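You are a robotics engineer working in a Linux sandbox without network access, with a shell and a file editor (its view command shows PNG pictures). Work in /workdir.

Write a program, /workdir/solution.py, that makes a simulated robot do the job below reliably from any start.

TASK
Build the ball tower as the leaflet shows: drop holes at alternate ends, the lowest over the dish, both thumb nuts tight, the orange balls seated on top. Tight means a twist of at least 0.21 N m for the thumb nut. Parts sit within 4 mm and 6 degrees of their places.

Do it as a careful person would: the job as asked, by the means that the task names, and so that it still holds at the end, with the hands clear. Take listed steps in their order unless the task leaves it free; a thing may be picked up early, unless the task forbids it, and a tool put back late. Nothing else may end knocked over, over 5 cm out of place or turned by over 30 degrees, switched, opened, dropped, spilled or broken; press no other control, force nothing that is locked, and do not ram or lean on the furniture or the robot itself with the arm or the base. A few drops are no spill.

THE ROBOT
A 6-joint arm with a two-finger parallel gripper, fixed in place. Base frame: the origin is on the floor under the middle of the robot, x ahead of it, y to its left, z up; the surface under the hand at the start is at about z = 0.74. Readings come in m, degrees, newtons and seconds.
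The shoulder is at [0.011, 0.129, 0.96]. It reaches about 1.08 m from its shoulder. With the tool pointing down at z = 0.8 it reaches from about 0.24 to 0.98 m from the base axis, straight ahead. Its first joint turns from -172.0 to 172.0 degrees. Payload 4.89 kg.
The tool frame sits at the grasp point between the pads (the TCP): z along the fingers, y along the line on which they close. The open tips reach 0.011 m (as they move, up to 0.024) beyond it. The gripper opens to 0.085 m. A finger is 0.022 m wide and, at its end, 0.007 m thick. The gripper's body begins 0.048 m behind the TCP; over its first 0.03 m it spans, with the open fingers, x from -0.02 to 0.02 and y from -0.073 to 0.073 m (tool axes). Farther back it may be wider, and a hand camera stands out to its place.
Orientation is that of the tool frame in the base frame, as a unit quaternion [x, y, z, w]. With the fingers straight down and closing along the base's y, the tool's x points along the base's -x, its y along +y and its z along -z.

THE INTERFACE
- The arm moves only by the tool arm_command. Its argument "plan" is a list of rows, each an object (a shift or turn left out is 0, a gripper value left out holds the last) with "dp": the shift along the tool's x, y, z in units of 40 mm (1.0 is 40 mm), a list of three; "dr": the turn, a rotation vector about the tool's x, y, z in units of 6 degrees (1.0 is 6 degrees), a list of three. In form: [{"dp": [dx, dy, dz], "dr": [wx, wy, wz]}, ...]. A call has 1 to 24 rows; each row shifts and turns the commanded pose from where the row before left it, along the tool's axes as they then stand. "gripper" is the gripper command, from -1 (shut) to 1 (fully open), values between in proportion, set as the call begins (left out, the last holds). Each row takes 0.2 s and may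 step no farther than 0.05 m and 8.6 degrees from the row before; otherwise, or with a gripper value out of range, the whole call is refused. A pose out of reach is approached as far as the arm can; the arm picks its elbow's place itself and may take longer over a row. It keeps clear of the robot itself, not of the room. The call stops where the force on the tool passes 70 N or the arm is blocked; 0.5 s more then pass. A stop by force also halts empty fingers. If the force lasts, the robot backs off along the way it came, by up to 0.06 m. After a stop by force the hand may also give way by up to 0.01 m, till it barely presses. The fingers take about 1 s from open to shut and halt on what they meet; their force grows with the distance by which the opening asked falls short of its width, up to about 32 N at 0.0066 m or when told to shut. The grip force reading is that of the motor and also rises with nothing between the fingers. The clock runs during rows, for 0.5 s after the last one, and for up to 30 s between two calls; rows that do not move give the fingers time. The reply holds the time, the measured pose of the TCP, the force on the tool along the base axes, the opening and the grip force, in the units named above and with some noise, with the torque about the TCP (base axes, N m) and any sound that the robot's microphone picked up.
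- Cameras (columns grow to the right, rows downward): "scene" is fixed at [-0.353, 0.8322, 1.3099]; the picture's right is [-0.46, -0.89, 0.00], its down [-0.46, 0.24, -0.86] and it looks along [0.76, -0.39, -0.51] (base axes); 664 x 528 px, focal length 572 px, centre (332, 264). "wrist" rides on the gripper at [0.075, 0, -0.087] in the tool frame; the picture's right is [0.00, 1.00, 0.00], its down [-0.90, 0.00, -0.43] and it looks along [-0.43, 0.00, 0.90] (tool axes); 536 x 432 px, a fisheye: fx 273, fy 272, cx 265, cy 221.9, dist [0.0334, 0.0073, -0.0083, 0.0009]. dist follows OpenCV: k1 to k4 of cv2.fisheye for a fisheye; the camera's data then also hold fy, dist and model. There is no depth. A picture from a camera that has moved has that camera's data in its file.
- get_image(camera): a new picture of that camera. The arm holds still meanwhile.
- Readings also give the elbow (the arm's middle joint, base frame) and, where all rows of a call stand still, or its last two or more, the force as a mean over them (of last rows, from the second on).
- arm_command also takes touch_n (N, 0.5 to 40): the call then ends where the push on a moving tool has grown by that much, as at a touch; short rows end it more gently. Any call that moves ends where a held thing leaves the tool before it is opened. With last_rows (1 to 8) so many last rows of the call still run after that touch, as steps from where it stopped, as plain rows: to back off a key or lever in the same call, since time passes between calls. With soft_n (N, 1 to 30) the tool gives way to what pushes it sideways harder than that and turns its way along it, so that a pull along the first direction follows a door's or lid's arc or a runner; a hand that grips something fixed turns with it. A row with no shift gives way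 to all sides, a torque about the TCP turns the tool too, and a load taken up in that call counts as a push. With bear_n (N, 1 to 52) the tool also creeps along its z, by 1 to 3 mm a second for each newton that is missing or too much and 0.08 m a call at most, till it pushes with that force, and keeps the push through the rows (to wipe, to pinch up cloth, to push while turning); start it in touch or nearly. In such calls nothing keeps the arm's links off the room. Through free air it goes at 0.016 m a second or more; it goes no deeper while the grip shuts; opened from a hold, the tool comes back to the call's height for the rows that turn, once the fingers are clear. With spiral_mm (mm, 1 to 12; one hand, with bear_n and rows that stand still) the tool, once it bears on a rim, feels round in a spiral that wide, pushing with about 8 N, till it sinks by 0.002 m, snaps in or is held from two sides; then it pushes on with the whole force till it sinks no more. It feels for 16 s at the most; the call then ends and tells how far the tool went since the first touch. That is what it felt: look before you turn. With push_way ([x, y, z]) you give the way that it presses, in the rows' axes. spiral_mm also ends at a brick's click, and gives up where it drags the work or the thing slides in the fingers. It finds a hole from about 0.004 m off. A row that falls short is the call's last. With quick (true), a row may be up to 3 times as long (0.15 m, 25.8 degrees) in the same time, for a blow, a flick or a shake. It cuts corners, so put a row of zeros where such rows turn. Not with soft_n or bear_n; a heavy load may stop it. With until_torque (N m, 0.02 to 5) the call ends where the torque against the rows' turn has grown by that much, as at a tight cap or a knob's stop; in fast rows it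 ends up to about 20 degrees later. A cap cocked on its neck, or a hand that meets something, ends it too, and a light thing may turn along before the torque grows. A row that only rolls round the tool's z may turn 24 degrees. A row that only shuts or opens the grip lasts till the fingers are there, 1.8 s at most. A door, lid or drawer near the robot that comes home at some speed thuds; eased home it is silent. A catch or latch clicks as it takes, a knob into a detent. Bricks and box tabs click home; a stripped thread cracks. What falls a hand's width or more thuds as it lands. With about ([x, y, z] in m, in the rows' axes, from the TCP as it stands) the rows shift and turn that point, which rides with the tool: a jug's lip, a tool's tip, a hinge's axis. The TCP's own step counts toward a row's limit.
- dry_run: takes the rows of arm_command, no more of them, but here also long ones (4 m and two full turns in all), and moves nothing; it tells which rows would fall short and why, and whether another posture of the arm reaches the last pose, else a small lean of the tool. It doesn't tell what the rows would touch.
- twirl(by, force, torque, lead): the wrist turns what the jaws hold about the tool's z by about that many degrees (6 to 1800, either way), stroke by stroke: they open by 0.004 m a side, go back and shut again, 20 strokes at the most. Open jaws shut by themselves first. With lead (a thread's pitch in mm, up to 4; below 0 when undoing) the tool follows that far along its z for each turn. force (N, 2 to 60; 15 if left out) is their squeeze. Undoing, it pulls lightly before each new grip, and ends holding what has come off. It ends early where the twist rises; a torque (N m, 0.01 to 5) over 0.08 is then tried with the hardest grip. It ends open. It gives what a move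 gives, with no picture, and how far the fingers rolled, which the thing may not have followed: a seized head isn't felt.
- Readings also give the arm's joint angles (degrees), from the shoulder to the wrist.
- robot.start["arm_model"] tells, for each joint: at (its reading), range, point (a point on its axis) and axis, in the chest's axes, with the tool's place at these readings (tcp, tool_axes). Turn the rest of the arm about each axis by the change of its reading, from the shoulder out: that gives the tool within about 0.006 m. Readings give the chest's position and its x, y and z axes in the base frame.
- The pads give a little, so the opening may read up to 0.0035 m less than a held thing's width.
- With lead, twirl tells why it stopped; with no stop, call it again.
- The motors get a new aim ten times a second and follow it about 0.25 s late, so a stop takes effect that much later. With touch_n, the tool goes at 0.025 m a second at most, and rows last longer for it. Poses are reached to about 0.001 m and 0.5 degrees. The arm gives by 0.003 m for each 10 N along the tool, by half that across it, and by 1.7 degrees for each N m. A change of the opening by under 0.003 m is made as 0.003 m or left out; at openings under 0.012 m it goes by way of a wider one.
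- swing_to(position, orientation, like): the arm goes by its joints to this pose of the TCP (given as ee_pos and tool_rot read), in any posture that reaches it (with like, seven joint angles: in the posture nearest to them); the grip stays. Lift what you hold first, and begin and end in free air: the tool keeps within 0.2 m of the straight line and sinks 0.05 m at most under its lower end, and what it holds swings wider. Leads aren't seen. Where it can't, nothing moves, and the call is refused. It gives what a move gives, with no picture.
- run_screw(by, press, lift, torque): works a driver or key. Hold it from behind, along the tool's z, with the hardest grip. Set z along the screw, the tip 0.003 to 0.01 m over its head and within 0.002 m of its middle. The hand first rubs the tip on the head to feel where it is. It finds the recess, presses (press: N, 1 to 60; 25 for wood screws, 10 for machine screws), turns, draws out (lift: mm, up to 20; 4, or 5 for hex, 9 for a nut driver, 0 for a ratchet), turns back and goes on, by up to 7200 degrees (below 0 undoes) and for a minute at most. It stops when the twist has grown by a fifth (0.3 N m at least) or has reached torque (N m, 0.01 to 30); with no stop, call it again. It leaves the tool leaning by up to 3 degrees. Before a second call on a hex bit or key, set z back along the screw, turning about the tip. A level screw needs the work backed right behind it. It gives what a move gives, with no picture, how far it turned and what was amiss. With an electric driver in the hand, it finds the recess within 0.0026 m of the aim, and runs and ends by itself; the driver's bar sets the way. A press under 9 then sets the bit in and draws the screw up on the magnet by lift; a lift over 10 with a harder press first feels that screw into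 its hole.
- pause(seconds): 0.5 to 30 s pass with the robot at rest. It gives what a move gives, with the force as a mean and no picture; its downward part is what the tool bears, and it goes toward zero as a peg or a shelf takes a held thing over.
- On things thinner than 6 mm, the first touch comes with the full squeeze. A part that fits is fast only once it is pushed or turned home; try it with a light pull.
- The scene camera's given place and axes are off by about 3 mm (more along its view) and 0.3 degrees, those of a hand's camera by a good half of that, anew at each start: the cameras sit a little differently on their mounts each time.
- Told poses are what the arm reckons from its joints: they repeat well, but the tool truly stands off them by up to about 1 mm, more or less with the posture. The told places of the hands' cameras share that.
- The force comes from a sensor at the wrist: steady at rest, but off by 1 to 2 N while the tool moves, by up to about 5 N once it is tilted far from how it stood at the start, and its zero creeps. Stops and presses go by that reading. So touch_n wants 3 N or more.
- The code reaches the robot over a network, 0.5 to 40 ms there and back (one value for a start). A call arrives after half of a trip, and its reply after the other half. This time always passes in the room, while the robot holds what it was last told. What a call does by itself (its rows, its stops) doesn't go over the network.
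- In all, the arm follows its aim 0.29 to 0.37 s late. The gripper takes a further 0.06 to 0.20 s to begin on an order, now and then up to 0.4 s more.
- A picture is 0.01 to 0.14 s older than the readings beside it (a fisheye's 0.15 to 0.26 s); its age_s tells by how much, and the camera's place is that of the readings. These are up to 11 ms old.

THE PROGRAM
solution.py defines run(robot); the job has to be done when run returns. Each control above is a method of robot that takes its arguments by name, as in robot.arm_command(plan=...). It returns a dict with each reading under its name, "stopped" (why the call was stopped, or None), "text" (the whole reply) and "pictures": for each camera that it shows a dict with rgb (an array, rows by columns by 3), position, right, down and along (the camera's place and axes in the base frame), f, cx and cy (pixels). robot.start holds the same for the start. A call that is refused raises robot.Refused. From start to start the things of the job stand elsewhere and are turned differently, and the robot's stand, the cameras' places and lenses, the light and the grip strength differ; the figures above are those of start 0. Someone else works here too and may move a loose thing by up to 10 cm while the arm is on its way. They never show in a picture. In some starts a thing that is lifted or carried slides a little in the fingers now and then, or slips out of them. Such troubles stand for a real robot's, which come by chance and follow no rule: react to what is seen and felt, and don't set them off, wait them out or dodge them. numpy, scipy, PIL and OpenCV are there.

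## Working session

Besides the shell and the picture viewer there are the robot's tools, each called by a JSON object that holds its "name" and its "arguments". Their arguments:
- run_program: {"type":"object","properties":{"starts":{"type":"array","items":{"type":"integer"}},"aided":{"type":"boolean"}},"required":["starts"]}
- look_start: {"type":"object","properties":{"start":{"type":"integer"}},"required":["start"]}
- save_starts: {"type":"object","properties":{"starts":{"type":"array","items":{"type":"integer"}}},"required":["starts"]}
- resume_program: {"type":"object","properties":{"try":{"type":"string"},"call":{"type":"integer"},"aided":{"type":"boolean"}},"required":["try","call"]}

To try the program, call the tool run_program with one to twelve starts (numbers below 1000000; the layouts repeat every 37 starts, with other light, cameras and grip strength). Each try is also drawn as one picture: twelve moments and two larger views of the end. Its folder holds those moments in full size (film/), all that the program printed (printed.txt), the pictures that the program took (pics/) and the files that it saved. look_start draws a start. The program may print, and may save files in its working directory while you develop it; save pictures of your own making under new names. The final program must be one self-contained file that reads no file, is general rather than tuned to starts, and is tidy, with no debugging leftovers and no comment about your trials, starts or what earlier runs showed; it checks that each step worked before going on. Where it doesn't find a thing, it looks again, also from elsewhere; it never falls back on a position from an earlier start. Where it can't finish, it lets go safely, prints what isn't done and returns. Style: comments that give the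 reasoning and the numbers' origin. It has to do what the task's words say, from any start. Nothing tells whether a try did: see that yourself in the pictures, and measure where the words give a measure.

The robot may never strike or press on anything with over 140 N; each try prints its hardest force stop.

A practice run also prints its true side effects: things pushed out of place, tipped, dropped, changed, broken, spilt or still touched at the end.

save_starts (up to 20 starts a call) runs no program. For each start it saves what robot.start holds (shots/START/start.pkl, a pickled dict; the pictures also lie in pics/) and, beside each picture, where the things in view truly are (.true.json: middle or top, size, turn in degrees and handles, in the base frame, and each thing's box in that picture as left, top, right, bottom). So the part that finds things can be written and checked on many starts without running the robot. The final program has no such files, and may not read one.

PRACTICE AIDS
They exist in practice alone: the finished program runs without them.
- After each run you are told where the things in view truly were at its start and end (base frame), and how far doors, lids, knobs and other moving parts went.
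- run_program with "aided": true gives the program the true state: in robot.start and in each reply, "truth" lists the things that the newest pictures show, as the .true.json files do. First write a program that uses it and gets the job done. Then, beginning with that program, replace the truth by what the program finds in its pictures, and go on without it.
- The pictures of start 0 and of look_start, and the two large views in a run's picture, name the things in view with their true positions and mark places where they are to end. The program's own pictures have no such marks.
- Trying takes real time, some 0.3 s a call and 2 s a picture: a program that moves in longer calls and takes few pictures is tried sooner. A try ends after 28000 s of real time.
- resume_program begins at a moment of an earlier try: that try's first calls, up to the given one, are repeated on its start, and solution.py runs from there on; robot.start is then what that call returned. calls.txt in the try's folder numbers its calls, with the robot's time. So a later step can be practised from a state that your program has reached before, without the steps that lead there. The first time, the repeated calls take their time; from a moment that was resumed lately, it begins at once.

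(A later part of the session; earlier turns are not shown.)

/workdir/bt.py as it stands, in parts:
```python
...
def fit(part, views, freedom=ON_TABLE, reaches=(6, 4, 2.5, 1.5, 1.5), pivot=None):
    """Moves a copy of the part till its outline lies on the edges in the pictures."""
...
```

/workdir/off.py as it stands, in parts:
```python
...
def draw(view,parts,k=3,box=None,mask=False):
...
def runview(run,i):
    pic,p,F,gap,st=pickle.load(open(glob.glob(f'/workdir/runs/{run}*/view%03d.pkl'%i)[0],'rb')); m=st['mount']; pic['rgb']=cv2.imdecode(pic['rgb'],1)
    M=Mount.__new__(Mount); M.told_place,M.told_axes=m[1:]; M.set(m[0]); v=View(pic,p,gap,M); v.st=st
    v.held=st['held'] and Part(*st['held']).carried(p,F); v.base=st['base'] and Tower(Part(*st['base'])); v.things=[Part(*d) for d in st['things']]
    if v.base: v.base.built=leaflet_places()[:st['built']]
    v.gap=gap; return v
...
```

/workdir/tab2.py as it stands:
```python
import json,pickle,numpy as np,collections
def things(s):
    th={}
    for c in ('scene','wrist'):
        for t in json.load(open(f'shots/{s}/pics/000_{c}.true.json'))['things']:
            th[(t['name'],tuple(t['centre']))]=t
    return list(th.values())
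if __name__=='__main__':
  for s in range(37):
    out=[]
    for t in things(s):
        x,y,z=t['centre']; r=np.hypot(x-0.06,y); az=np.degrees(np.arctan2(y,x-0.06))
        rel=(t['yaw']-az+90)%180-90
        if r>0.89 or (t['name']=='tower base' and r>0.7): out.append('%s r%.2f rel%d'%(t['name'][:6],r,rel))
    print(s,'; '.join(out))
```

```bash
cd /workdir; cat src/e_bench.py src/f_work.py
```

```text
# --------------------------------------------------------------------------------------
# What lies where, and how the hand can get at it
# --------------------------------------------------------------------------------------

class Bench:
    """The base with what is built on it, the loose things, and a map of the other clutter."""

    def __init__(self, kin):
        self.kin, self.base, self.things = kin, None, []
        self.map = self.room_map = self.table_spots = None
        self.failed_grips = []

    def note_clutter(self, views):
        """Whatever is not plain grey table and not a known thing counts as clutter."""
        self.map = top = TopView(views, TABLE + 0.008, 0.002)
        _, saturation, value = cv2.split(cv2.cvtColor(top.colour / top.table_colour(), cv2.COLOR_RGB2HSV))
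        blocked = ndimage.binary_opening((np.abs(top.edges) > 0.7) | (saturation > 0.14) | (value > 1.5) | (value < 0.3))
        cells = np.argwhere(blocked)
        for part in [self.base] + self.things:
            blocked[tuple(cells[part.solid().distance(top.place(cells)) < 0.014].T)] = False
        self.room_map = ndimage.distance_transform_edt(np.pad(~blocked[1:-1, 1:-1], 1)) * top.cell
        # Between the places where the kit lies there is sure to be table.
        ends = [part.at(x * (part.kind in BOXES), 0, 0) for part in [self.base] + self.things for x in (-0.09, 0.09)]
        inside = np.zeros(blocked.shape, np.uint8)
        cv2.fillConvexPoly(inside, cv2.convexHull(top.index(np.array(ends))[:, ::-1].copy()), 1)
        self.table_spots = top.place(7 * np.argwhere(inside[::7, ::7])) * [1, 1, 0] + TABLE * UP

    def room(self, points):
        """Distance over the table from these points to the nearest clutter."""
        index = np.clip(self.map.index(points), 0, np.array(self.room_map.shape) - 1)
        return self.room_map[index[..., 0], index[..., 1]]

    def solids(self, but=None):
        return [part.solid() for part in self.things if part is not but] + (self.base.solids() if self.base else [])

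    def margin(self, points, solids):
        """Distance over the table from these points to anything at all."""
        low = points * [1, 1, 0] + (TABLE + 0.005) * UP
        return np.minimum.reduce([self.room(points)] + [solid.distance(low) for solid in solids])

    def free_spots(self, part):
        """Copies of a part that stand on bare table, the roomiest and handiest first, no two alike."""
        long = part.kind in BOXES
        yaws = np.arange(0, 180, 15) if long else np.zeros(1)
        along = np.linspace(-0.11, 0.11, 9)[:, None, None] * heading(yaws) * long
        margins = self.margin(self.table_spots[:, None, None] + along, self.solids(but=part)).min(1)
        margins -= 0.018 if long else ROUND[part.kind][0]
        radii = np.hypot(*(self.table_spots - self.kin.origin).T[:2])
        by_tower = np.maximum(0, 0.25 - np.linalg.norm(self.table_spots - self.base.origin, axis=1))
        costs = (np.abs(radii - 0.6) + by_tower)[:, None] / 0.1 + np.maximum(0, 0.03 - margins) / 0.008
        costs[margins < 0.008] = np.inf
        while np.isfinite(costs.min()):
            i, j = np.unravel_index(np.argmin(costs), costs.shape)
            near = np.linalg.norm(self.table_spots - self.table_spots[i], axis=1) < 0.04
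            costs[np.ix_(near, np.abs(wrap(2 * (yaws - yaws[j]))) < 50)] = np.inf
            yield [Part(part.kind, self.table_spots[i], turn([0, 0, yaws[j] + flip]), part.name) for flip in (0, 180)[:1 + long]]

    def trouble(self, points, frames, gap, rise, solids):
        """For each hand pose, how tight it is to come down to it by rise: 0 is roomy, inf impossible."""
        balls = hand_balls(gap)
        cost = np.zeros(len(points))
        for height in np.linspace(0, rise, 4):
            alive = np.flatnonzero(np.isfinite(cost))
            q = self.kin.joints(points[alive] + height * UP, frames[alive])
            reached = ~np.isnan(q[:, 0])
            cost[alive[~reached]] = np.inf
            alive, q = alive[reached], q[reached]
            hand, arm = clearance(self.kin, q, balls, solids)
            tight = 4 * np.maximum(0, 1 - hand / 0.008) ** 2 + 4 * np.maximum(0, 1 - arm / 0.025) ** 2
            # Stay off the last joint's stops and the stretched elbow, to leave room for corrections.
            tight += np.abs(q[:, 5]) / 400 + np.maximum(0, np.abs(q[:, 5]) - 150) / 15 + np.maximum(0, 22 - q[:, 2]) / 7
            cost[alive] = np.where((hand > 0.001) & (arm > 0.003), np.maximum(cost[alive], tight), np.inf)
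        # The clutter is up to about 30 mm high.
        centres = points[:, None] + np.einsum("nij,mj->nmi", frames, balls[:, :3])
        gaps = np.maximum(self.room(centres), centres[..., 2] - TABLE - 0.03) - balls[:, 3]
        return cost + np.clip(1 - gaps.min(1) / 0.008, 0, 2)

    def best_pose(self, held, targets, gap, rise, but=None):
        """The target that is the least trouble to put the held part at, and that trouble."""
        costs = self.trouble(*hand_poses(held, targets), gap, rise, self.solids(but))
        return targets[np.argmin(costs)], costs.min()


class Grip:
    """A way to hold a part: the hand's pose, its opening on the way down, and the width held."""

    def __init__(self, part, spot, frame, width, bite, opening, cost=0.0):
        self.part, self.frame, self.width, self.opening, self.cost = part, frame, width, opening, cost
        # The finger tips' lowest corner, open or shut, stays bite above what the part stands on.
        corners = np.array([(x, y * (gap / 2 + 0.007), tip_reach(gap))
                            for x in (-0.011, 0.011) for y in (-1, 1) for gap in (width, opening)])
        self.point = spot - (tip_reach(width) - 0.005) * frame[:, 2]
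        self.point[2] = (TABLE if part.lying else part.origin[2]) + bite - np.min(corners @ frame[2])
        self.held = part.in_tool(self.point, frame)
        self.spot = (spot - part.origin) @ part.frame * [1, 1, 0] + (part.height - 0.005) * UP   # between the pads

    def is_like(self, other):
        return np.hypot(*(self.point - other.point)[:2]) < 0.012 and abs(self.frame[:, 1] @ other.frame[:, 1]) > 0.85


# How far above a part's underside the finger tips stay. On a spacer that clears the tray's
# pegs; on nut, funnel and ball it clears the top bar once they are seated.
BITE = {"spacer": 0.012, "nut": 0.004, "dish": 0.003, "funnel": 0.013, "ball": 0.0045, "ramp": 0.002, "bar": 0.012,
        "base": 0.004}


def firm_grips(part):
    """Grips with the pads flat on the part's sides, so that it stays just as it lay."""
    if part.lying:
        return []
    leans = [0] if part.kind == "nut" else [0, 6, -6, 12, -12, 18, -18, 24, -24, 32, -32, 40, -40, 48, -48]
    if part.kind in ROUND:
        width = 2 * ROUND[part.kind][0]
        ways = [(azimuth, 0.0) for azimuth in range(0, 360, 15)]
    else:
        # Long parts are carried by their middle. The base is only dragged, so an end will do.
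        offsets = (0, 0.11, -0.11) if part.kind == "base" else (-0.02, -0.035, -0.05, 0, 0.02, 0.035)
        width = BOXES[part.kind][1]
        ways = [(part.yaw + flip, offset) for flip in (0, 180) for offset in offsets]
    return [Grip(part, part.origin + offset * heading(azimuth), hand_frame(azimuth, lean), width, BITE[part.kind],
                 min(width + play, OPEN), abs(lean) / 12 + min(abs(offset) / 0.03, 2) + (play < 0.01))
            for azimuth, offset in ways for lean in leans for play in (0.016, 0.007)]


def loose_grips(part):
    """Grips that are only good for moving a part to where a firm one can be had."""
    if part.lying:
        # Leaning by about half a right angle toward the end that is to be the top, the hand
        # stands the spacer up by leaning as far the other way.
        ends = [lying_spacer(part.centre, bearing(part.frame[:, 2]) + flip) for flip in (0, 180)]
        return [Grip(end, end.centre + 0.002 * end.frame[:, 2], hand_frame(bearing(np.sign(lean) * end.frame[:, 2]), lean),
                     0.018, 0.0015, 0.034, abs(abs(lean + 7) - 45) / 10)
                for end in ends for lean in (-65, -58, -52, -45, -38, 25, 32, 38, 45, 52)]
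    if part.kind in ROUND:
        width = 2 * ROUND[part.kind][0]
        return [Grip(part, part.origin, hand_frame(azimuth, lean), width, BITE[part.kind], width + 0.014, abs(lean) / 12)
                for azimuth in range(0, 360, 15) for lean in range(-48, 49, 8)]
    width, grips = BOXES[part.kind][1], []
    for flip, lean, side, x in itertools.product((0, 180), range(-45, 46, 15), range(-36, 37, 4), (0, 0.03, -0.03, 0.06, -0.06, 0.09, -0.09)):
        frame, cost = hand_frame(part.yaw + flip, lean, side), abs(lean) / 20 + abs(side) / 6 + abs(x) / 0.04
        grip = Grip(part, part.at(x, 0, 0), frame, width, BITE[part.kind] * (side == 0) + 0.0015 * (side != 0), width + 0.01, cost)
        # Tipped sideways, the upper finger has to come down beside the part, too.
        upper_tip = grip.point[2] + tip_reach(width) * frame[2, 2] + abs(frame[2, 1]) * width / 2 - 0.006 * abs(frame[2, 0])
        if upper_tip < part.origin[2] + part.height - 0.005:
            grips.append(grip)
        elif part.kind == "ramp" and 0 <= x <= 0.06 and abs(lean) <= 15:
            # Else it goes into the channel, and the two take the wall on the hand's side.
            wall = -np.sign(frame[:, 2] @ part.frame[:, 1]) * 0.0138
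            grips.append(Grip(part, part.at(x, wall, 0), frame, 0.0065, 0.0015, 0.017, cost + 1))
    return grips


def hand_poses(held, targets):
    """Where the hand has to be for the held part to be at each target."""
    frames = np.array([target.frame @ held.frame.T for target in targets])
    return np.array([target.origin for target in targets]) - frames @ held.origin, frames


def hand_pose(held, target):
    return [table[0] for table in hand_poses(held, [target])]


def turned_ways(target):
    """A round part is as well placed however it is turned about its axis."""
    if target.kind not in ROUND:
        return [target]
    return [Part(target.kind, target.origin, turn([0, 0, yaw]), target.name) for yaw in range(0, 360, 15)]


def choose_grip(bench, part, grips, place_cost):
    """The least troublesome grip, counting what place_cost makes of it; None if none will do."""
    costs = np.array([grip.cost + 3.0 * sum(grip.is_like(other) for other in bench.failed_grips) for grip in grips])
    for opening in {grip.opening for grip in grips}:
        some = [i for i, grip in enumerate(grips) if grip.opening == opening]
        costs[some] += bench.trouble(np.array([grips[i].point for i in some]), np.array([grips[i].frame for i in some]),
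                                     opening, HOVER, bench.solids(but=part))
    best, least = None, np.inf
    for i in np.argsort(costs)[:120]:
        if costs[i] < least:
            total = costs[i] + place_cost(grips[i].held, grips[i].opening)
            if total < least:
                best, least = grips[i], total
    return best


# --------------------------------------------------------------------------------------
# Looking, travelling, picking up and putting down
# --------------------------------------------------------------------------------------

class Worker:
    """The arm, its camera and what is known of the bench."""

    def __init__(self, robot):
        self.robot, self.arm = robot, Arm(robot)
        self.kin, self.bench = self.arm.kin, Bench(self.arm.kin)
        self.mount = Mount(robot.start["pictures"]["wrist"], self.arm.p, self.arm.frame)
        self.held = self.grip = None        # the part in the fingers, in the tool's frame, and how

    def look(self):
        picture = self.robot.get_image(camera="wrist")["pictures"]["wrist"]
        return View(picture, self.arm.p, self.arm.gap, self.mount)

    def bulk(self, gap):
        """Balls that cover the hand and what it holds."""
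        balls = list(hand_balls(gap))
        if self.held and self.held.kind in ROUND:
            radius, height = ROUND[self.held.kind]
            balls.append([*self.held.centre, np.hypot(radius, height / 2)])
        elif self.held:
            balls += [[*self.held.at(x, 0, self.held.height / 2), 0.021] for x in np.linspace(-0.108, 0.108, 11)]
        return np.array(balls)

    def check_hold(self):
        """The pads give by up to 3.5 mm; fingers that are closer than that hold nothing."""
        if self.held and self.arm.gap < self.grip.width - 0.0045:
            name, self.held = self.held.name, None
            raise Mishap("the %s is not in the fingers" % name)

    def move(self, point, frame=None, **options):
        """In a straight line. False if it ended at a touch."""
        arrived = self.arm.line(point, frame, **options)
        if self.held and not arrived:
            self.arm.wait(2)
        self.check_hold()
        return arrived

    def travel(self, point, frame, gap=None, still=3):
        """To a pose by a clear way. False if there is none."""
        arm, goal = self.arm, self.kin.joints(point, frame)[0]
        if np.isnan(goal[0]):
            return False
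        stops = route(self.kin, arm.q, goal, self.bulk(max(gap or 0, arm.gap)), self.bench.solids())
        if stops is None:
            return False
        for q in stops:
            if q is goal or np.abs(q - goal).max() > 1 and np.abs(q - arm.q).max() > 1:
                if not arm.through(joint_line(arm.q, q), still=still * (q is goal), gap=gap):
                    why = arm.stopped
                    arm.wait(2)
                    self.check_hold()
                    raise Mishap("the arm was " + why)
        self.check_hold()
        return True

    def go(self, point, frame, **options):
        if not self.travel(point, frame, **options):
            raise Mishap("there is no clear way to %s" % np.round(point, 2))

    def view_from(self, point, azimuth):
        """A list with the picture from this place, or an empty one if the hand cannot get there."""
        if not self.travel(point, hand_frame(azimuth), gap=None if self.held else OPEN):
            return []
        view = self.look()
        return [view.without(self.held.carried(view.tcp, view.frame).solid()) if self.held else view]

    def sweep(self, rings):
        """Pictures from above, on arcs round the robot that face where the scene camera is aimed."""
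        scene = self.robot.start["pictures"]["scene"]
        middle = self.kin.polar(scene["position"] + scene["along"] * (0.85 - scene["position"][2]) / scene["along"][2])[1]
        return [view for radius, azimuths in rings for azimuth in middle + np.array(azimuths)
                for view in self.view_from(self.kin.at(radius, azimuth, TRAVEL), azimuth + 180)]

    def views_of_base(self):
        base = self.bench.base
        azimuths = sorted(base.yaw + np.arange(4) * 90, key=lambda a: wrap(a - 180 - self.kin.polar(base.origin)[1]))
        return [view for azimuth in azimuths
                for view in self.view_from(base.origin + 0.285 * UP - 0.02 * heading(azimuth), azimuth)]

    def views_round(self, point):
        """Three pictures of the table about a point."""
        radius, azimuth = self.kin.polar(point)
        radius = np.clip(radius, 0.42, 0.8)
        places = [(radius, azimuth - 4 / radius), (radius - 0.1, azimuth), (radius, azimuth + 4 / radius)]
        return [view for place in places for view in self.view_from(self.kin.at(*place, TRAVEL), place[1] + 180)]

    def survey(self):
        """Finds the kit, and on the way how the camera really sits on the hand."""
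        bench = self.bench
        self.move([*self.arm.p[:2], TRAVEL])
        views = []
        for rings in SWEEPS:
            views += self.sweep(rings)
            # Till the mount is known, two views do not agree, so each thing is fitted in one.
            large = find({"leaflet": 2, "base": 1, "board": 1, "ramp": 4, "bar": 1}, views, [], agreeing=1)
            if any(part.kind == "base" for part in large):
                break
        else:
            raise Failed("the tower's base is nowhere to be seen")
        bench.base = Tower(next(part for part in large if part.kind == "base"))
        bench.things = [part for part in large if part.kind != "base"]
        rolled = self.views_of_base()
        calibrate([(part, steepest(views, part.centre, 4) + steepest(rolled, part.centre, 4))
                   for part in large if part.kind != "leaflet"], self.mount)
        views += rolled
        bench.base = fit(bench.base, steepest(views, bench.base.centre, 4))
        bench.things = find({**KIT, "base": 0, "leaflet": 2, "board": 1}, views, [bench.base])
        bench.note_clutter(views)

    def find_base(self):
        """Looks for the base where it was, else about that place, else all over the bench. Gives the pictures."""
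        bench = self.bench
        views = self.views_of_base()
        for look_further in (lambda: [], lambda: self.views_round(bench.base.origin), lambda: self.sweep(SWEEPS[0])):
            views += look_further()
            for guess in [bench.base] + (find({"base": 1}, views, []) if views else []):
                tower = copy.copy(bench.base)
                tower.origin, tower.frame = guess.origin, guess.frame
                seen_in = steepest(views, tower.centre, 4)
                tower = fit(tower, seen_in) if seen_in else None
                if tower and tower.match > 0.5:
                    bench.base = tower
                    return views
        raise Failed("the tower's base is nowhere to be seen")

    def review(self, views):
        """Forgets the parts that these pictures show to be gone, and looks for all that are missing."""
        bench = self.bench
        views = [view.without(bench.base.stack_solid()) for view in views]
        for part in list(bench.things):
            seen_in = [view for view in steepest(views, part.centre) if unit(view.eye - part.centre)[2] > 0.85]
            if part.kind in KIT and len(seen_in) == 3 and refit(part, seen_in).match < 0.35:
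                say(self, 'gone', part.name, refit(part, seen_in).match)
                bench.things.remove(part)
        known = [part.kind for part in bench.things + bench.base.built + [bench.base]]
        missing = {kind: count - known.count(kind) for kind, count in KIT.items() if count > known.count(kind)}
        if views and missing:
            bench.things += find(missing, views, bench.things + [bench.base])
            say(self, 'missing', missing, 'found', [(p.name, p.centre, round(p.match, 2)) for p in bench.things[len(known) - len(bench.base.built) - 1:]])

    def loose(self, name):
        """The loose parts of this name; if none is known, the bench is searched."""
        for rings in [None] + SWEEPS:
            if rings:
                self.review(self.sweep(rings))
            parts = [part for part in self.bench.things if part.name == name]
            if parts:
                return parts
        raise Failed("no %s is to be seen" % name)

    def fit_held(self, view):
        """Measures how the part sits in the fingers now: it may have slid, or swung about the pads."""
        rest = self.held.carried(view.tcp, view.frame)
        pads = view.tcp + 0.015 * view.frame[:, 2]
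        scales = np.diag([0.005, 0.001, 0.0015, 1.0, 3.0, 0.5])
        freedom = np.hstack([scales[:, :3] @ view.frame.T, scales[:, 3:] @ view.frame.T])
        best = fit(rest, [view], freedom, pivot=pads)
        if best.match < 0.6:
            # A part that was gripped askew may also have turned square to the pads.
            axis, closing = rest.frame[:, 2], view.frame[:, 1]
            skew = np.degrees(np.arcsin(axis @ closing)) * unit(np.cross(closing, axis))
            squares = (0, 1) if np.linalg.norm(skew) > 3 else (0,)
            for square, sink, swing in itertools.product(squares, (0, 0.004, 0.008), (0, 6, -6, 13, -13)):
                guess = rest.moved(np.append(-sink * UP, swing * closing + square * skew), pads)
                other = fit(guess, [view], freedom, pivot=pads)
                best = other if other.match > best.match + 0.08 else best
        d = best.in_tool(view.tcp, view.frame)
        say(self, 'held', best.match, (d.centre - self.held.centre) * 1000, turn_between(self.held.frame, d.frame) @ self.held.frame.T, end=' ')
        self.held = best.in_tool(view.tcp, view.frame)
        return best

    def take(self, part, grip):
        """Picks a part up and lifts it clear of the table."""
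        arm = self.arm
        self.go(grip.point + HOVER * UP, grip.frame, gap=grip.opening)
        views = [self.look()]
        seen = refit(grip.part, views)
        if part.lying and seen.match < 0.5:
            # Seen aslant, a lying spacer has no gleam, only a faint outline.
            seen = fit(grip.part, views)
        self.bench.things.remove(part)
        say(self, 'take', part.name, 'L' * int(part.lying), np.degrees(np.arcsin(grip.frame[2, :2])).round(), seen.match, (seen.centre - part.centre)[:2] * 1000, end=' ')
        if seen.match < (0.2 if part.lying else 0.4):
            raise Mishap("the %s is not where it was" % part.name)
        point, frame = hand_pose(grip.held, seen)
        if not self.move(point, frame, step=0.005, touch_n=7) and arm.p[2] > point[2] + 0.002:
            self.bench.failed_grips.append(grip)
            raise Mishap("the fingers came down on something beside the %s" % part.name)
        # Asked for 7 mm less than the width, the fingers press with their full force.
        arm.wait(4, gap=max(0, grip.width - 0.007))
        self.grip, self.held = grip, seen.in_tool(arm.p, arm.frame)
        self.held.origin[1] -= self.held.at(grip.spot)[1]
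        say(self, 'gap', arm.gap * 1000, arm.reply['grasp_force'], end=' ')
        self.move(point + HOVER * UP, step=0.012, still=3)
        self.fit_held(self.look())

    def let_go(self, rise):
        self.held = None
        self.arm.wait(4, gap=self.grip.opening)
        self.move(self.arm.p + rise * UP, step=0.015, still=3)

    def put_down(self, spots):
        """Stands the held part on the table, at one of these spots."""
        arm, bench = self.arm, self.bench
        spot, _ = bench.best_pose(self.held, spots, self.grip.opening, HOVER)
        point, frame = hand_pose(self.held, spot)
        self.go(point + HOVER * UP, frame)
        self.move(point - 0.006 * UP, frame, step=0.004, touch_n=4)
        if arm.p[2] > point[2] + 0.007:
            bench.table_spots = bench.table_spots[np.linalg.norm(bench.table_spots - spot.origin, axis=1) > 0.06]
            raise Mishap("something is in the way of putting the %s down" % spot.name)
        say(self, 'put', (arm.p[2] - point[2]) * 1000)
        self.let_go(HOVER)
        bench.things.append(spot)

    def bring_near(self, parts, grip_for):
        """Moves one of these parts to a spot where grip_for finds a grip for it."""
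        bench = self.bench
        for part in parts:
            usable = (spot for twins in itertools.islice(bench.free_spots(part), 25) for spot in twins if grip_for(spot))
            spots = [way for spot in itertools.islice(usable, 3 if part.kind in ROUND else 8) for way in turned_ways(spot)]
            grip = spots and choose_grip(bench, part, loose_grips(part),
                                         lambda held, gap: bench.best_pose(held, spots, gap, HOVER, but=part)[1])
            if grip:
                self.take(part, grip)
                self.put_down(spots)
                return
        raise Failed("the %s lies where the hand cannot get at it" % parts[0].name)
```

```bash
cd /workdir; cat src/g_build.py src/z_run.py
```

```text
# --------------------------------------------------------------------------------------
# The steps of the leaflet
# --------------------------------------------------------------------------------------

def leaflet_places():
    """Where each part belongs, in the base's own frame and in the leaflet's order."""
    level = BOXES["base"][2]
    places = [Part("dish", [DROP_X, 0, level])]
    for count, name in enumerate(RAMPS):
        places += [Part("spacer", [x, 0, level]) for x in (-ROD_X, ROD_X)]
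        level += ROUND["spacer"][1]
        places.append(Part("ramp", [0, 0, level], turn([0, 0, 180 * count]), name))
        level += BOXES["ramp"][2]
    places.append(Part("bar", [0, 0, level]))
    level += BOXES["bar"][2]
    places += [Part("nut", [x, 0, level]) for x in (-ROD_X, ROD_X)]
    places += [Part("ball", [x, 0, level - 0.004]) for x in SEATS_X]
    return places + [Part("funnel", [FUNNEL_X, 0, level - 0.008])]


# How well a part's outline has to match for it to count as in its place.
SEEN = {"dish": 0.5, "spacer": 0.36, "ramp": 0.5, "bar": 0.5, "nut": 0.3, "ball": 0.4, "funnel": 0.52}


def raised(place, height):
    """The same place, with the part's underside at this height above the floor."""
    return Part(place.kind, [*place.origin[:2], height - TABLE], place.frame, place.name)


class Builder(Worker):
    """Builds the tower. Places are parts given in the base's own frame, so they follow the base."""

    def target(self, place):
        return place.carried(self.bench.base.origin, self.bench.base.frame)

    def pose(self, place, up=0.0):
        """Where the hand has to be for the held part to be so far above its place."""
        point, frame = hand_pose(self.held, self.target(place))
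        return point + up * UP, frame

    def height_over(self, place):
        return self.arm.p[2] - self.pose(place)[0][2]

    def fetch(self, place, rise):
        """Takes a part for this place. Gives the place, turned to suit the arm."""
        bench, targets = self.bench, turned_ways(self.target(place))

        def grip_for(part):
            return choose_grip(bench, part, firm_grips(part), lambda held, gap: bench.best_pose(held, targets, gap, rise)[1])

        for _ in range(3):
            parts = sorted(self.loose(place.name), key=lambda part: (part.lying, self.kin.polar(part.origin)[0]))
            for part in parts:
                grip = grip_for(part)
                if grip:
                    self.take(part, grip)
                    return bench.best_pose(self.held, targets, grip.opening, rise)[0].in_tool(bench.base.origin, bench.base.frame)
            self.bring_near(parts, grip_for)
        raise Failed("the %s cannot be gripped so that it can be built in" % place.name)

    def sight(self, place, up):
        """Measures the held part and the tower in the same pictures, so that the camera's errors cancel."""
        views = []
        # A long part would hide the rods, so it is held to one side of them and then to the other.
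        for aside in (0.045, -0.045) if place.kind in BOXES else (0,):
            point, frame = self.pose(place, up)
            if self.travel(point + aside * frame[:, 1], frame):
                view = self.look()
                views.append(view.without(self.fit_held(view).solid()))
        if not views:
            raise Mishap("there is no clear way to the tower with the %s" % place.name)
        base = fit(self.bench.base, views)
        say(self, 'sight', base.match, (base.origin - self.bench.base.origin)[:2] * 1000, end=' ')
        if base.match < 0.47:
            raise Mishap("the base is not where it was")
        if place.kind in ("spacer", "ramp", "bar", "nut"):
            base.rods_only = True
            base = fit(base, views, ON_TABLE * [[0.03], [0.03], [0.01]], (2.5, 1.5, 1.5))
            say(self, base.match, end=' ')
            base.rods_only = False
        self.bench.base = base

    def settle(self, point, frame):
        """Puts the hand within 0.35 mm of a pose, or as near as it will go.

        The arm steps on a grid of 1 mm and 0.5 degrees. A short detour with the tool
        turned shifts that grid, so each return ends with another error.
        """
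        arm = self.arm
        self.move(point, frame, step=0.011, still=2)
        for count in range(8):
            twist = turn_between(frame, arm.frame)[2] * (self.held.kind in BOXES)
            if np.hypot(*(arm.p - point)[:2]) + ROD_X * abs(np.radians(twist)) < 0.00035 + 0.00004 * count:
                break
            first, second = turn(3 * heading(137 * count)), turn(3 * heading(137 * count + 90))
            arm.follow([point + 0.012 * UP, point + 0.012 * UP, point + 0.003 * UP, point],
                       [first @ frame, second @ frame, frame, frame], still=2)
        self.check_hold()
        say(self, 'settle', count, (arm.p - point)[:2] * 1000, twist, end=' ')

    def wriggle(self, down):
        """Presses the part down a little while its holes are drawn round and across the rods."""
        arm, steps = self.arm, np.arange(1, 17)
        points = arm.p + 0.001 * heading(45 * steps) * (steps < 16)[:, None] - down * np.minimum(1, steps / 8)[:, None] * UP
        twists = 0.5 * np.sin(np.radians(112.5 * steps)) * (self.held.kind in BOXES)
        arm.follow(points, turn(twists[:, None] * UP) @ arm.frame, still=2)
        self.check_hold()

    def ease(self, free_force):
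        """Steps away from whatever presses on the part's side. The holes have 1 mm of play."""
        for _ in range(4):
            push = (self.arm.force - free_force) * [1, 1, 0]
            if np.linalg.norm(push) < 1.2:
                break
            self.move(self.arm.p + 0.001 * unit(push), still=3)
            say(self, 'ease', self.arm.force - free_force, end=' ')

    def lift_level(self):
        """Lifts the part 3 mm off what it has caught on, and gives the height of that.

        Caught at one end, a part swings in the fingers, so it is levelled about its higher end.
        """
        arm = self.arm
        arm.wait(2)
        held = self.fit_held(self.look())
        caught = held.at(np.copysign(ROD_X, held.frame[2, 0]) * (held.kind in BOXES), 0, 0)
        spin = turn(np.degrees(np.cross(held.frame[:, 2], UP)))
        self.move(caught + spin @ (arm.p - caught) + 0.003 * UP, spin @ arm.frame, step=0.004, still=3)
        say(self, 'level', np.degrees(np.cross(held.frame[:, 2], UP)), (caught[2] - ROD_TOP) * 1000, end=' ')
        return caught[2]

    def work_down(self, place, mouth):
        """Lowers a part to its place, and frees it where it catches. False if it will not go in."""
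        arm, seat = self.arm, self.target(place).origin[2]
        line, frame, free_force = arm.p, arm.frame, arm.force
        # Ledges are passed wriggling. Long parts always catch on the step below the thread, so it is one.
        ledges, catches = [THREAD_END] * (place.kind in BOXES), 0
        while catches < 7:
            # Rows drift by the error of the tool's axes, so the way is taken in stages of 40 mm.
            height = seat + self.height_over(place)
            ahead = [ledge + 0.0015 for ledge in ledges if height - 0.04 < ledge < height - 0.001]
            goal = max(ahead + [height - 0.04, seat - 0.003])
            arrived = self.move([*line[:2], arm.p[2] + goal - height], frame, step=0.004, touch_n=6, still=3)
            say(self, '\n   down', self.height_over(place) * 1000, arm.force - free_force, arrived, end=' ')
            if self.height_over(place) < 0.003:
                return True
            if not arrived:
                catches += 1
                if self.lift_level() > mouth - 0.005:
                    if mouth in ledges:
                        break
                    ledges.append(mouth)
                line, frame = arm.p, arm.frame
                continue
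            if np.hypot(*(arm.force - free_force)[:2]) > 1.2:
                self.ease(free_force)
                line = arm.p
            if ahead:
                self.wriggle(0.002)
                self.wriggle(0.002)
        return False

    def thread(self, place, mouth=ROD_TOP):
        """Brings the held part down over the rods, or into a hole whose mouth is at this height."""
        arm, over = self.arm, raised(place, mouth)
        for offset in SEARCH:
            self.sight(over, 0.034)
            point, frame = self.pose(over, 0.005)
            self.settle(point + offset, frame)
            if self.work_down(place, mouth):
                return
            self.move([*arm.p[:2], point[2] + 0.03], step=0.005)
        raise Mishap("the %s does not go in" % place.name)

    def add_threaded(self, place):
        """A spacer, ramp or bar."""
        if place.kind == "spacer":
            # The palm would meet the rod's top, so a spacer slides the rest of the way by itself.
            place = raised(place, ROD_TOP - 0.062)
        rise = ROD_TOP - self.target(place).origin[2] + 0.025
        self.thread(self.fetch(place, rise))
        self.let_go(rise)

    def add_funnel(self, place):
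        self.thread(self.fetch(place, 0.045), TABLE + self.bench.base.stack)
        self.let_go(0.045)

    def add_loose(self, place):
        """The dish or a ball: lowered till it rests."""
        rise = max(0.04, ROD_TOP + 0.02 - self.target(place).origin[2])
        place = self.fetch(place, rise)
        self.sight(place, rise)
        self.move(*self.pose(place, 0.016), step=0.005, touch_n=7, still=2)
        self.move(*self.pose(place, -0.006), step=0.002, touch_n=3.5, still=2)
        say(self, 'rest', self.height_over(place) * 1000)
        self.let_go(rise)

    def add_nut(self, place):
        """The nut slides over the rod's tip down to the thread, and is twirled from there."""
        arm, start = self.arm, raised(place, THREAD_START)
        self.thread(self.fetch(start, 0.018))
        nut, self.held = self.held, None
        arm.wait(3, gap=self.grip.opening)
        # Twirling turns about the tool's axis, so that has to be the rod's. The pads centre the nut one way.
        frame = hand_frame(bearing(arm.frame[:, 0]))
        self.move(arm.p + nut.centre[0] * frame[:, 0], frame, still=2)
        seated, rolled = self.target(place).origin[2] + self.grip.held.origin[2], 0
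        # The pads slip at about 0.3 N m, so the last try asks for little more than is needed.
        for torque in (0.26, 0.26, 0.26, 0.26, 0.225, 0.225):
            lead = np.clip((arm.p[2] - seated) * 1000 / 3, 0.01, PITCH)
            reply = arm.note(self.robot.twirl(by=1080, force=30, torque=torque, lead=float(lead)))
            rolled += reply["fingers rolled"]
            say(self, '\n  twirl', rolled, (arm.p[2] - seated) * 1000, arm.stopped, end=' ')
            if arm.stopped:
                break
        tight = "torque asked" in (arm.stopped or "")
        self.let_go(0.04)
        if not tight:
            raise Failed("a thumb nut does not come tight")

    def is_seated(self, place, views):
        """Whether any of these pictures shows the part in its place."""
        target = self.target(place)
        fits = [fit(target, [view]) for view in views]
        say(self, '\n SEATED', place.name, np.array([[seen.match, np.linalg.norm(seen.origin - target.origin) * 1000] for seen in fits]).ravel())
        return any(seen.match > SEEN[place.kind] and np.linalg.norm(seen.origin - target.origin) < 0.0035 for seen in fits)

    def add(self, place):
        {"spacer": self.add_threaded, "ramp": self.add_threaded, "bar": self.add_threaded,
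         "nut": self.add_nut, "funnel": self.add_funnel}.get(place.kind, self.add_loose)(place)
        if not self.is_seated(place, [self.look()]):
            raise Mishap("the %s is not to be seen in its place" % place.name)

    def bring_base_in(self):
        """Nuts are twirled with the hand upright, which it cannot be beyond 0.865 m. So a base that
        stands too far off is drawn nearer, by less than the 5 cm that things may move."""
        arm, bench, base = self.arm, self.bench, self.bench.base

        def far_rod(tower):
            return max(self.kin.polar(tower.at(x, 0, 0))[0] for x in (-ROD_X, ROD_X))

        def margin(change):
            edges = np.vstack([base.moved(t * change).at(base_outline(UP)[:, :3]) for t in (0.5, 1)])
            return bench.margin(edges, [part.solid() for part in bench.things]).min()

        if far_rod(base) < 0.866 or base.built:
            return
        azimuth = self.kin.polar(base.origin)[1]
        changes = [np.append(-pull * heading(azimuth + skew), [0, 0, spin])
                   for pull in (0.03, 0.037, 0.044) for skew in range(-40, 41, 10) for spin in range(-20, 21, 5)]
        change = min(changes, key=lambda change: far_rod(base.moved(change)) + abs(change[5]) / 1000
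                     + 10 * max(0, 0.004 - margin(change)))
        say(self, 'base', change * [1000, 1000, 1, 1, 1, 1], margin(change), far_rod(base.moved(change)))
        goal = base.moved(change)
        others = [part.solid() for part in bench.things]
        grip = choose_grip(bench, base, firm_grips(base),
                           lambda held, gap: bench.trouble(*hand_poses(held, [goal]), gap, 0.12, others + goal.solids())[0])
        if grip is None:
            raise Failed("the base stands too far off, and the hand cannot get at it")
        self.go(grip.point + 0.12 * UP, grip.frame, gap=OPEN)
        bench.base = fit(base, [self.look()])
        point, frame = hand_pose(grip.held, bench.base)
        if bench.base.match < 0.4 or not self.move(point, frame, step=0.005, touch_n=7):
            raise Mishap("the base is not where it was")
        arm.wait(4, gap=grip.width - 0.007)
        self.move(*hand_pose(grip.held, goal), step=0.004, still=2)
        arm.wait(4, gap=OPEN)
        self.move(arm.p + 0.12 * UP, step=0.015, still=3)
        bench.base = goal
        self.find_base()
        say(self, 'base', bench.base.match, (bench.base.origin - goal.origin) * 1000)

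    def get_clear(self):
        """Straight up: off the rods, or away from the things on the table."""
        arm, base = self.arm, self.bench.base
        if not self.held:
            arm.wait(3, gap=max(arm.gap, self.grip.opening if self.grip else 0))
        by_tower = base and np.hypot(*(arm.p - base.origin)[:2]) < 0.14
        arm.line([*arm.p[:2], max(arm.p[2], ROD_TOP + 0.06 if by_tower else TABLE + 0.1)], step=0.01, still=2)

    def empty_hand(self):
        if self.held:
            spots = [spot for twins in itertools.islice(self.bench.free_spots(self.held), 6) for spot in twins]
            self.put_down([way for spot in spots for way in turned_ways(spot)])

    def recover(self, place):
        """Gets the hand clear and empty and looks at the bench anew. True if the part is in place after all."""
        bench, spot = self.bench, self.arm.p
        self.get_clear()
        views = self.find_base()
        self.empty_hand()
        self.review(views + self.views_round(spot))
        loose = sum(part.kind == place.kind for part in bench.things + bench.base.built)
        return loose < KIT[place.kind] and self.is_seated(place, views)

    def build_in(self, place):
        for attempt in range(6):
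            try:
                if not (attempt and self.recover(place)):
                    self.bring_base_in()
                    self.add(place)
                self.bench.base.built.append(place)
                return
            except Mishap as mishap:
                say(self, "\nMISHAP", mishap)
        raise Failed("the %s could not be built in" % place.name)

    def missing(self):
        """The places of the leaflet that are still to be filled."""
        built = self.bench.base.built if self.bench.base else []
        return [place for place in leaflet_places() if not any(np.allclose(place.origin, done.origin) for done in built)]

    def build(self):
        for _ in range(3):
            for place in self.missing():
                self.build_in(place)
            # What only rests on top may have been brushed off since it was put there.
            views, base = self.find_base(), self.bench.base
            base.built = [place for place in base.built if place.kind not in ("ball", "funnel") or self.is_seated(place, views)]
            if not self.missing():
                return
        raise Failed("a part does not stay on top of the tower")

    def withdraw(self):
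        """Puts down what is still in the fingers, and takes the hand up and away."""
        for _ in range(3):
            try:
                self.get_clear()
                self.empty_hand()
                self.go(self.kin.at(0.45, self.kin.polar(self.arm.p)[1], TRAVEL + 0.06), self.arm.frame)
                return
            except (Failed, self.robot.Refused):
                continue


def run(robot):
    builder = Builder(robot)
    try:
        builder.survey()
        builder.build()
        outcome = "The tower is built."
    except (Failed, robot.Refused) as reason:
        outcome = "Stopped: %s. Not built in: %s." % (reason, ", ".join(place.name for place in builder.missing()))
    builder.withdraw()
    print(outcome)
```

```bash
cd /workdir; cat t/dev.py t/e9.py t/e8.py off.py log.sh build.sh
```

```text
import pickle,glob,time,os
np.set_printoptions(legacy='1.25',precision=2,suppress=True,linewidth=200)
def loaded(robot,cls=Worker):
    """dev only: a worker with the saved survey of this start"""
    s=int(os.getcwd().split('start')[1].split('_')[0]); f=sorted(glob.glob('/workdir/runs/0[01][812]_start%d/log.pkl'%s))[-1]
    w=cls(robot); m,L=pickle.load(open(f.replace('log.pkl','found.pkl'),'rb')); L0=pickle.load(open(f,'rb'))[0]; w.mount=Mount(*L0[0][1:4]); w.mount.set(m)
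    F=[Part(k,o,fr,n) for k,o,fr,n,_ in L]; w.bench.base=Tower([p for p in F if p.kind=='base'][0]); w.bench.things=[p for p in F if p.kind!='base']
    V=[View(pic,p,gap,w.mount) for tag,pic,p,Fr,gap in L0 if tag in 'sb']; w.bench.note_clutter(V)
    w.arm.line([*w.arm.p[:2], TRAVEL]); return logged(w)
def dump(p): return p and (p.kind,p.origin,p.frame,p.name)
def state(w):
    b=w.bench; return dict(held=dump(w.held),base=dump(b.base),built=b.base and len(b.base.built),things=[dump(p) for p in b.things],mount=(w.mount.error,w.mount.told_place,w.mount.told_axes),
        grip=w.grip and dict(w.grip.__dict__,held=dump(w.grip.held),part=None),calls=w.robot.n,truth=w.robot.truth)
class Counted:
    def __init__(s,r): s.r=r; s.n=0; s.truth=None; s.start=r.start; s.Refused=r.Refused
    def __getattr__(s,k):
        f=getattr(s.r,k)
        def g(**a):
            r=f(**a); s.n+=1; s.truth=r.get('truth')
            for l in r['text'].split('\n'):
                if l.startswith(('heard','the ')) and not (l=='heard: thud' and 'gripper' in a and a['gripper']>-.5): print('[%s]'%l[:50],end=' ')
            return r
        return g
def logged(w):
    w.nv=0; look=w.look; w.robot=w.arm.robot=Counted(w.robot)
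    def lk(*a,**k):
        v=look(*a,**k); d=dict(v.data); d['rgb']=cv2.imencode('.png',d['rgb'])[1]
        pickle.dump((d,v.tcp,v.frame,w.arm.gap,state(w)),open('view%03d.pkl'%w.nv,'wb')); w.nv+=1
        if w.bench.map is not None and not os.path.exists('map.pkl'):
            b=w.bench; pickle.dump((b.map.corner,b.map.cell,b.map.height,np.float32(b.room_map),b.table_spots),open('map.pkl','wb'))
        return v
    w.look=lk; return w
def restore(w,folder,i):
    """dev only: the worker's knowledge as it was at picture i of a run"""
    st=pickle.load(open(folder+'/view%03d.pkl'%i,'rb'))[4]; b=w.bench; P=lambda d: d and Part(*d)
    w.mount.told_place,w.mount.told_axes=st['mount'][1:]; w.mount.set(st['mount'][0])
    b.base=Tower(P(st['base'])); b.base.built=leaflet_places()[:st['built']]; b.things=[P(d) for d in st['things']]; w.held=P(st['held'])
    if st['grip']: w.grip=Grip.__new__(Grip); w.grip.__dict__.update(st['grip']); w.grip.held=P(w.grip.held)
    b.map=TopView.__new__(TopView); b.map.corner,b.map.cell,b.map.height,b.room_map,b.table_spots=pickle.load(open(folder+'/map.pkl','rb')); return w
def say(w,*a,end='\n'):
    print(*[round(float(x),2) if isinstance(x,float) else x for x in a],end=end if end!='\n' else ' | t%.0f c%d v%d\n'%(w.arm.reply['time_s'],w.robot.n,w.nv-1))
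class Again:
    """dev only: a robot whose start has the arm model also after a resume"""
    def __init__(s,robot):
        n=int(os.getcwd().split('start')[1].split('_')[0]); s.r=robot; s0=pickle.load(open('/workdir/shots/%d/start.pkl'%(n%37),'rb'))
        s.start={**s0,**robot.start,'pictures':s0['pictures']}
    def __getattr__(s,k): return getattr(s.r,k)

def run(robot):
    w=logged(Builder(robot)); t0=time.process_time()
    try:
        w.survey(); say(w,'survey',w.mount.error*[1e3,1e3,1e3,1,1,1],' '.join('%s%s%d'%(p.name[:3],'L'*int(p.lying),100*p.match) for p in w.bench.things))
        w.build(); res='DONE'
    except Failed as e:
        res='FAILED %s'%e; say(w,res); w.look()
    w.withdraw()
    print(' '*3000); print(res,'cpu %.0f'%(time.process_time()-t0))

def run(robot):
    w=restore(logged(Builder(Again(robot))),'/workdir/runs/030_start39',17); arm=w.arm
    w.bench.base.built=leaflet_places()[:18]; b=w.bench.base
    try: w.build()
    except Failed as e: say(w,'FAILED',e); w.look()
    b=w.bench.base
    for az in (b.yaw+90,b.yaw-90):
        for lean in (50,40,30):
            if w.travel(b.at(FUNNEL_X,0,0)+.245*UP+.09*heading(az),hand_frame(az+180,-lean)): w.look(); break
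import pickle,glob
from bt import *
from tab2 import things
from mont import mont
np.set_printoptions(precision=2,suppress=True,linewidth=200)
KIND={'tow':'base','cat':'dish','met':'spacer','red':'ramp','yel':'ramp','gre':'ramp','blu':'ramp','top':'bar','ora':'ball'}
def truth_parts(s):
    out=[]
    for t in things(s%37):
        k=KIND[t['name'][:3]]; c=np.array(t['centre'])
        if t['tilt']>45: continue
        z=TABLE if t['foot_top_z'][0]<0.743 else t['foot_top_z'][0]
        out.append(Part(k,[c[0],c[1],z],turn([0,0,t['yaw']]),t['name'].split()[0] if k=='ramp' else k))
    return out
def loadviews(s,run='008'):
    log,t=pickle.load(open(f'runs/{run}_start{s}/log.pkl','rb')); mount=Mount(); V=[]
    for tag,pic,p,F,gap in log:
        v=View(pic,p,gap,mount); v.tag=tag; V.append(v)
    return V,mount,t
def draw(view,parts,k=3,box=None,mask=False):
    im=view.data['rgb'][:,:,::-1].copy()
    if mask: im[view.free==0]=im[view.free==0]//2+np.array([90,0,60],np.uint8)
    im=cv2.resize(im,None,fx=k,fy=k,interpolation=cv2.INTER_CUBIC)
    for p in parts:
        rows=p.outline((view.eye-p.origin)@p.frame)
        for u in view.project(p.at(rows[:,:3])): cv2.circle(im,tuple(np.int32((u+.5)*k*8-4)),8,(255,255,0),-1,cv2.LINE_AA,3)
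    if box is not None:
        c=(view.project(np.array(box[0]))+.5)*k; im=cv2.getRectSubPix(im,(box[1],box[2]),(float(c[0]),float(c[1])))
    return im
def near_views(part,V,maxang=40):
    out=[]
    for v in V:
        d=v.eye-part.origin
        if np.degrees(np.arctan2(np.hypot(*d[:2]),d[2]))<maxang and v.shows(v.project(part.origin)): out.append(v)
    return out
def calviews(s,tags='sb'):
    V,mount,_=loadviews(s); mount.set(pickle.load(open('/tmp/mounts.pkl','rb'))[s])
    return [v for v in V if v.tag in tags]
def fitdims(make,x0,items,scale,reaches=(4,2.5,2,1.5,1.5,1.5,1.5)):
    """make(x)-> outline fn; items: (part, views); parts refit on the table"""
    x=np.array(x0,float); parts=[Part('tmp',p.origin,p.frame) for p,_ in items]; n=len(x)
    for reach in reaches:
        N=np.eye(n+3*len(parts))*.3; R=np.zeros(len(N)); ms=[]
        for i,(p,(_,W)) in enumerate(zip(parts,items)):
            idx=np.r_[:n,n+3*i:n+3*i+3]
            for v in W:
                def px(xx,pp):
                    return v.project(pp.at(make(xx)((v.eye-p.origin)@p.frame)[:,:3]))
                OUTLINES['tmp']=make(x); rows=make(x)((v.eye-p.origin)@p.frame)
                e=find_edges(p,v,reach)
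                if not len(e[0]): continue
                sel=[np.argmin(np.linalg.norm(rows[:,:3]-q,axis=1)) for q in e[0]]
                p0=px(x,p); cols=[px(x+1e-3*scale*d,p) for d in np.eye(n)]+[px(x,p.moved(1e-3*w)) for w in ON_TABLE]
                if any(c.shape!=p0.shape for c in cols): continue
                w=edge_weights(e,reach); J=np.column_stack([np.sum((c-p0)[sel]*e[1],1)/1e-3 for c in cols])*w[:,None]; r=np.sum((p0[sel]-e[2])*e[1],1)*w
                N[np.ix_(idx,idx)]+=J.T@J; R[idx]+=J.T@r
        d=-np.linalg.solve(N,R); x+=d[:n]*scale; parts=[p.moved(d[n+3*i:n+3*i+3]@ON_TABLE) for i,p in enumerate(parts)]
    OUTLINES['tmp']=make(x)
    return x,parts,np.array([match(p,W) for p,(_,W) in zip(parts,items)])
def surveys():
    out={}
    for f in sorted(glob.glob('/workdir/runs/01[12]_start*/log.pkl')): out[int(f.split('start')[1].split('/')[0])]=f
    return out
def rawviews(f):
    log,_=pickle.load(open(f,'rb')); mount=Mount(log[0][1],log[0][2],log[0][3]); V=[]
    for tag,pic,p,F,gap in log:
        v=View(pic,p,gap,mount); v.tag=tag; V.append(v)
    return V,mount
def report(s,F):
    T=things(s%37)
    def ok(p):
        t=min(T,key=lambda t:np.hypot(*(p.centre-t['centre'])[:2])); d=np.hypot(*(p.centre-t['centre'])[:2])
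        if d>.005: return '?' if p.kind not in('board','leaflet','funnel','nut') else ''
        if p.kind in BOXES and abs(wrap(p.yaw-t['yaw']))>3 or p.kind=='ramp' and p.name not in t['name'] or p.kind in ROUND and abs(p.centre[2]-t['centre'][2])>.002: return '!'
        return ''
    return ' '.join('%s%s%s%d'%(p.name[:3],'L'*int(p.lying),ok(p),100*p.match) for p in F)
def found(f):
    mount,L=pickle.load(open(f.replace('log.pkl','found.pkl'),'rb')); F=[]
    for k,o,fr,n,m in L: F.append(Part(k,o,fr,n)); F[-1].match=m
    return mount,F

def allsurveys():
    S=surveys(); S.update({s:f'/workdir/runs/008_start{s}/log.pkl' for s in (0,5,8,9,12,13,16,30)}); return S
def survey_data(s):
    f=allsurveys()[s]; V,mount=rawviews(f); m,F=found(f); mount.set(m); return [v for v in V if v.tag in 'sb'],F
def runview(run,i):
    pic,p,F,gap,st=pickle.load(open(glob.glob(f'/workdir/runs/{run}*/view%03d.pkl'%i)[0],'rb')); m=st['mount']; pic['rgb']=cv2.imdecode(pic['rgb'],1)
    M=Mount.__new__(Mount); M.told_place,M.told_axes=m[1:]; M.set(m[0]); v=View(pic,p,gap,M); v.st=st
    v.held=st['held'] and Part(*st['held']).carried(p,F); v.base=st['base'] and Tower(Part(*st['base'])); v.things=[Part(*d) for d in st['things']]
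    if v.base: v.base.built=leaflet_places()[:st['built']]
    v.gap=gap; return v
def dots(im,view,P,k,col=(0,255,255)):
    for u in view.project(np.reshape(P,(-1,3))): cv2.circle(im,tuple(np.int32((u+.5)*k*8-4)),8,col,-1,cv2.LINE_AA,3)
def crop(im,view,P,k,w,h):
    c=(view.project(np.array(P))+.5)*k; return cv2.getRectSubPix(im,(w,h),(float(c[0]),float(c[1])))
#!/bin/bash
# compact log of a run folder
python3 - "$@" <<'P'
import sys,re,glob
t=open(glob.glob('/workdir/runs/%s*/printed.txt'%sys.argv[1])[0]).read()
t=re.sub(r'[ \t]+',' ',t); t=re.sub(r'\[ ','[',t); t=re.sub(r' \]',']',t); t=re.sub(r'\n ?(down|twirl|SEATED)',r' \1',t); t=t.replace(' True','').replace('False','STOP')
t=re.sub(r'(-?\d+\.\d)\d(?=[ \]])',lambda m:m.group(0) if 0<=float(m.group(0))<1 and 0 else m.group(0),t)
t=re.sub(r'\[([^\[\]a-z]*)\]',lambda m:'['+' '.join('%.1f'%float(x) if not re.fullmatch(r'-?\d+\.',x) else x[:-1] for x in m.group(1).split()).replace('-0.0','0').replace('0.0','0')+']' if 'SEATED' not in t[max(0,m.start()-16):m.start()] and ',' not in m.group(1) else m.group(0),t)
L=[l for l in t.split('\n') if l.strip()]
a,b=(int(sys.argv[2]) if len(sys.argv)>2 else 0),(int(sys.argv[3]) if len(sys.argv)>3 else None)
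for i,l in list(enumerate(L))[a:b]: print(i,l[:int(sys.argv[4]) if len(sys.argv)>4 else 900])
P
#!/bin/bash
# usage: build.sh tail.py  -> solution.py = src/*.py + tail
cd /workdir; cat src/[a-y]_*.py > bt.py; cat bt.py "$@" > solution.py; python3 -m py_compile solution.py
```

```bash
cd /workdir; cat mont.py; cat > /tmp/a1.py <<'E'
import sys; sys.path.insert(0,'/workdir')
from off import *
ims=[]
for i in range(113,117):
    v=runview('036_start9',i); t=fit(v.base,[v]); print(i,len(v.base.built),t.match,(t.origin-v.base.origin)*1000)
    ims.append(draw(v,[t],2)[::1,::1])
cv2.imwrite('v/a.png',cv2.resize(np.vstack([np.hstack(ims[:2]),np.hstack(ims[2:])]),None,fx=.75,fy=.75,interpolation=cv2.INTER_AREA))
E
python3 /tmp/a1.py
```

```text
import sys,cv2,numpy as np
def mont(files,out,cols=3,scale=1.0,crop=None):
    ims=[cv2.imread(f) if isinstance(f,str) else f for f in files]
    if crop: ims=[i[crop[1]:crop[3],crop[0]:crop[2]] for i in ims]
    h,w=ims[0].shape[:2]; h=int(h*scale); w=int(w*scale)
    ims=[cv2.resize(i,(w,h),interpolation=cv2.INTER_CUBIC if scale>=1 else cv2.INTER_AREA) for i in ims]
    for i,f in zip(ims,files):
        if isinstance(f,str): cv2.putText(i,f.split('/')[-1][:9],(3,14),0,0.45,(255,0,255),1)
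    while len(ims)%cols: ims.append(ims[0]*0)
    cv2.imwrite(out,np.vstack([np.hstack(ims[i:i+cols]) for i in range(0,len(ims),cols)]))
if __name__=='__main__': mont(sys.argv[4:],sys.argv[1],int(sys.argv[2]),float(sys.argv[3]))
113 19 0.44938291454153884 [ 1.26 -0.13  0.  ]
114 19 0.4834995121123843 [ 0.63 -0.35  0.  ]
115 19 0.4552675317415741 [-0.03 -0.39  0.  ]
116 19 0.5072098490830819 [-0.08 -0.83  0.  ]
```

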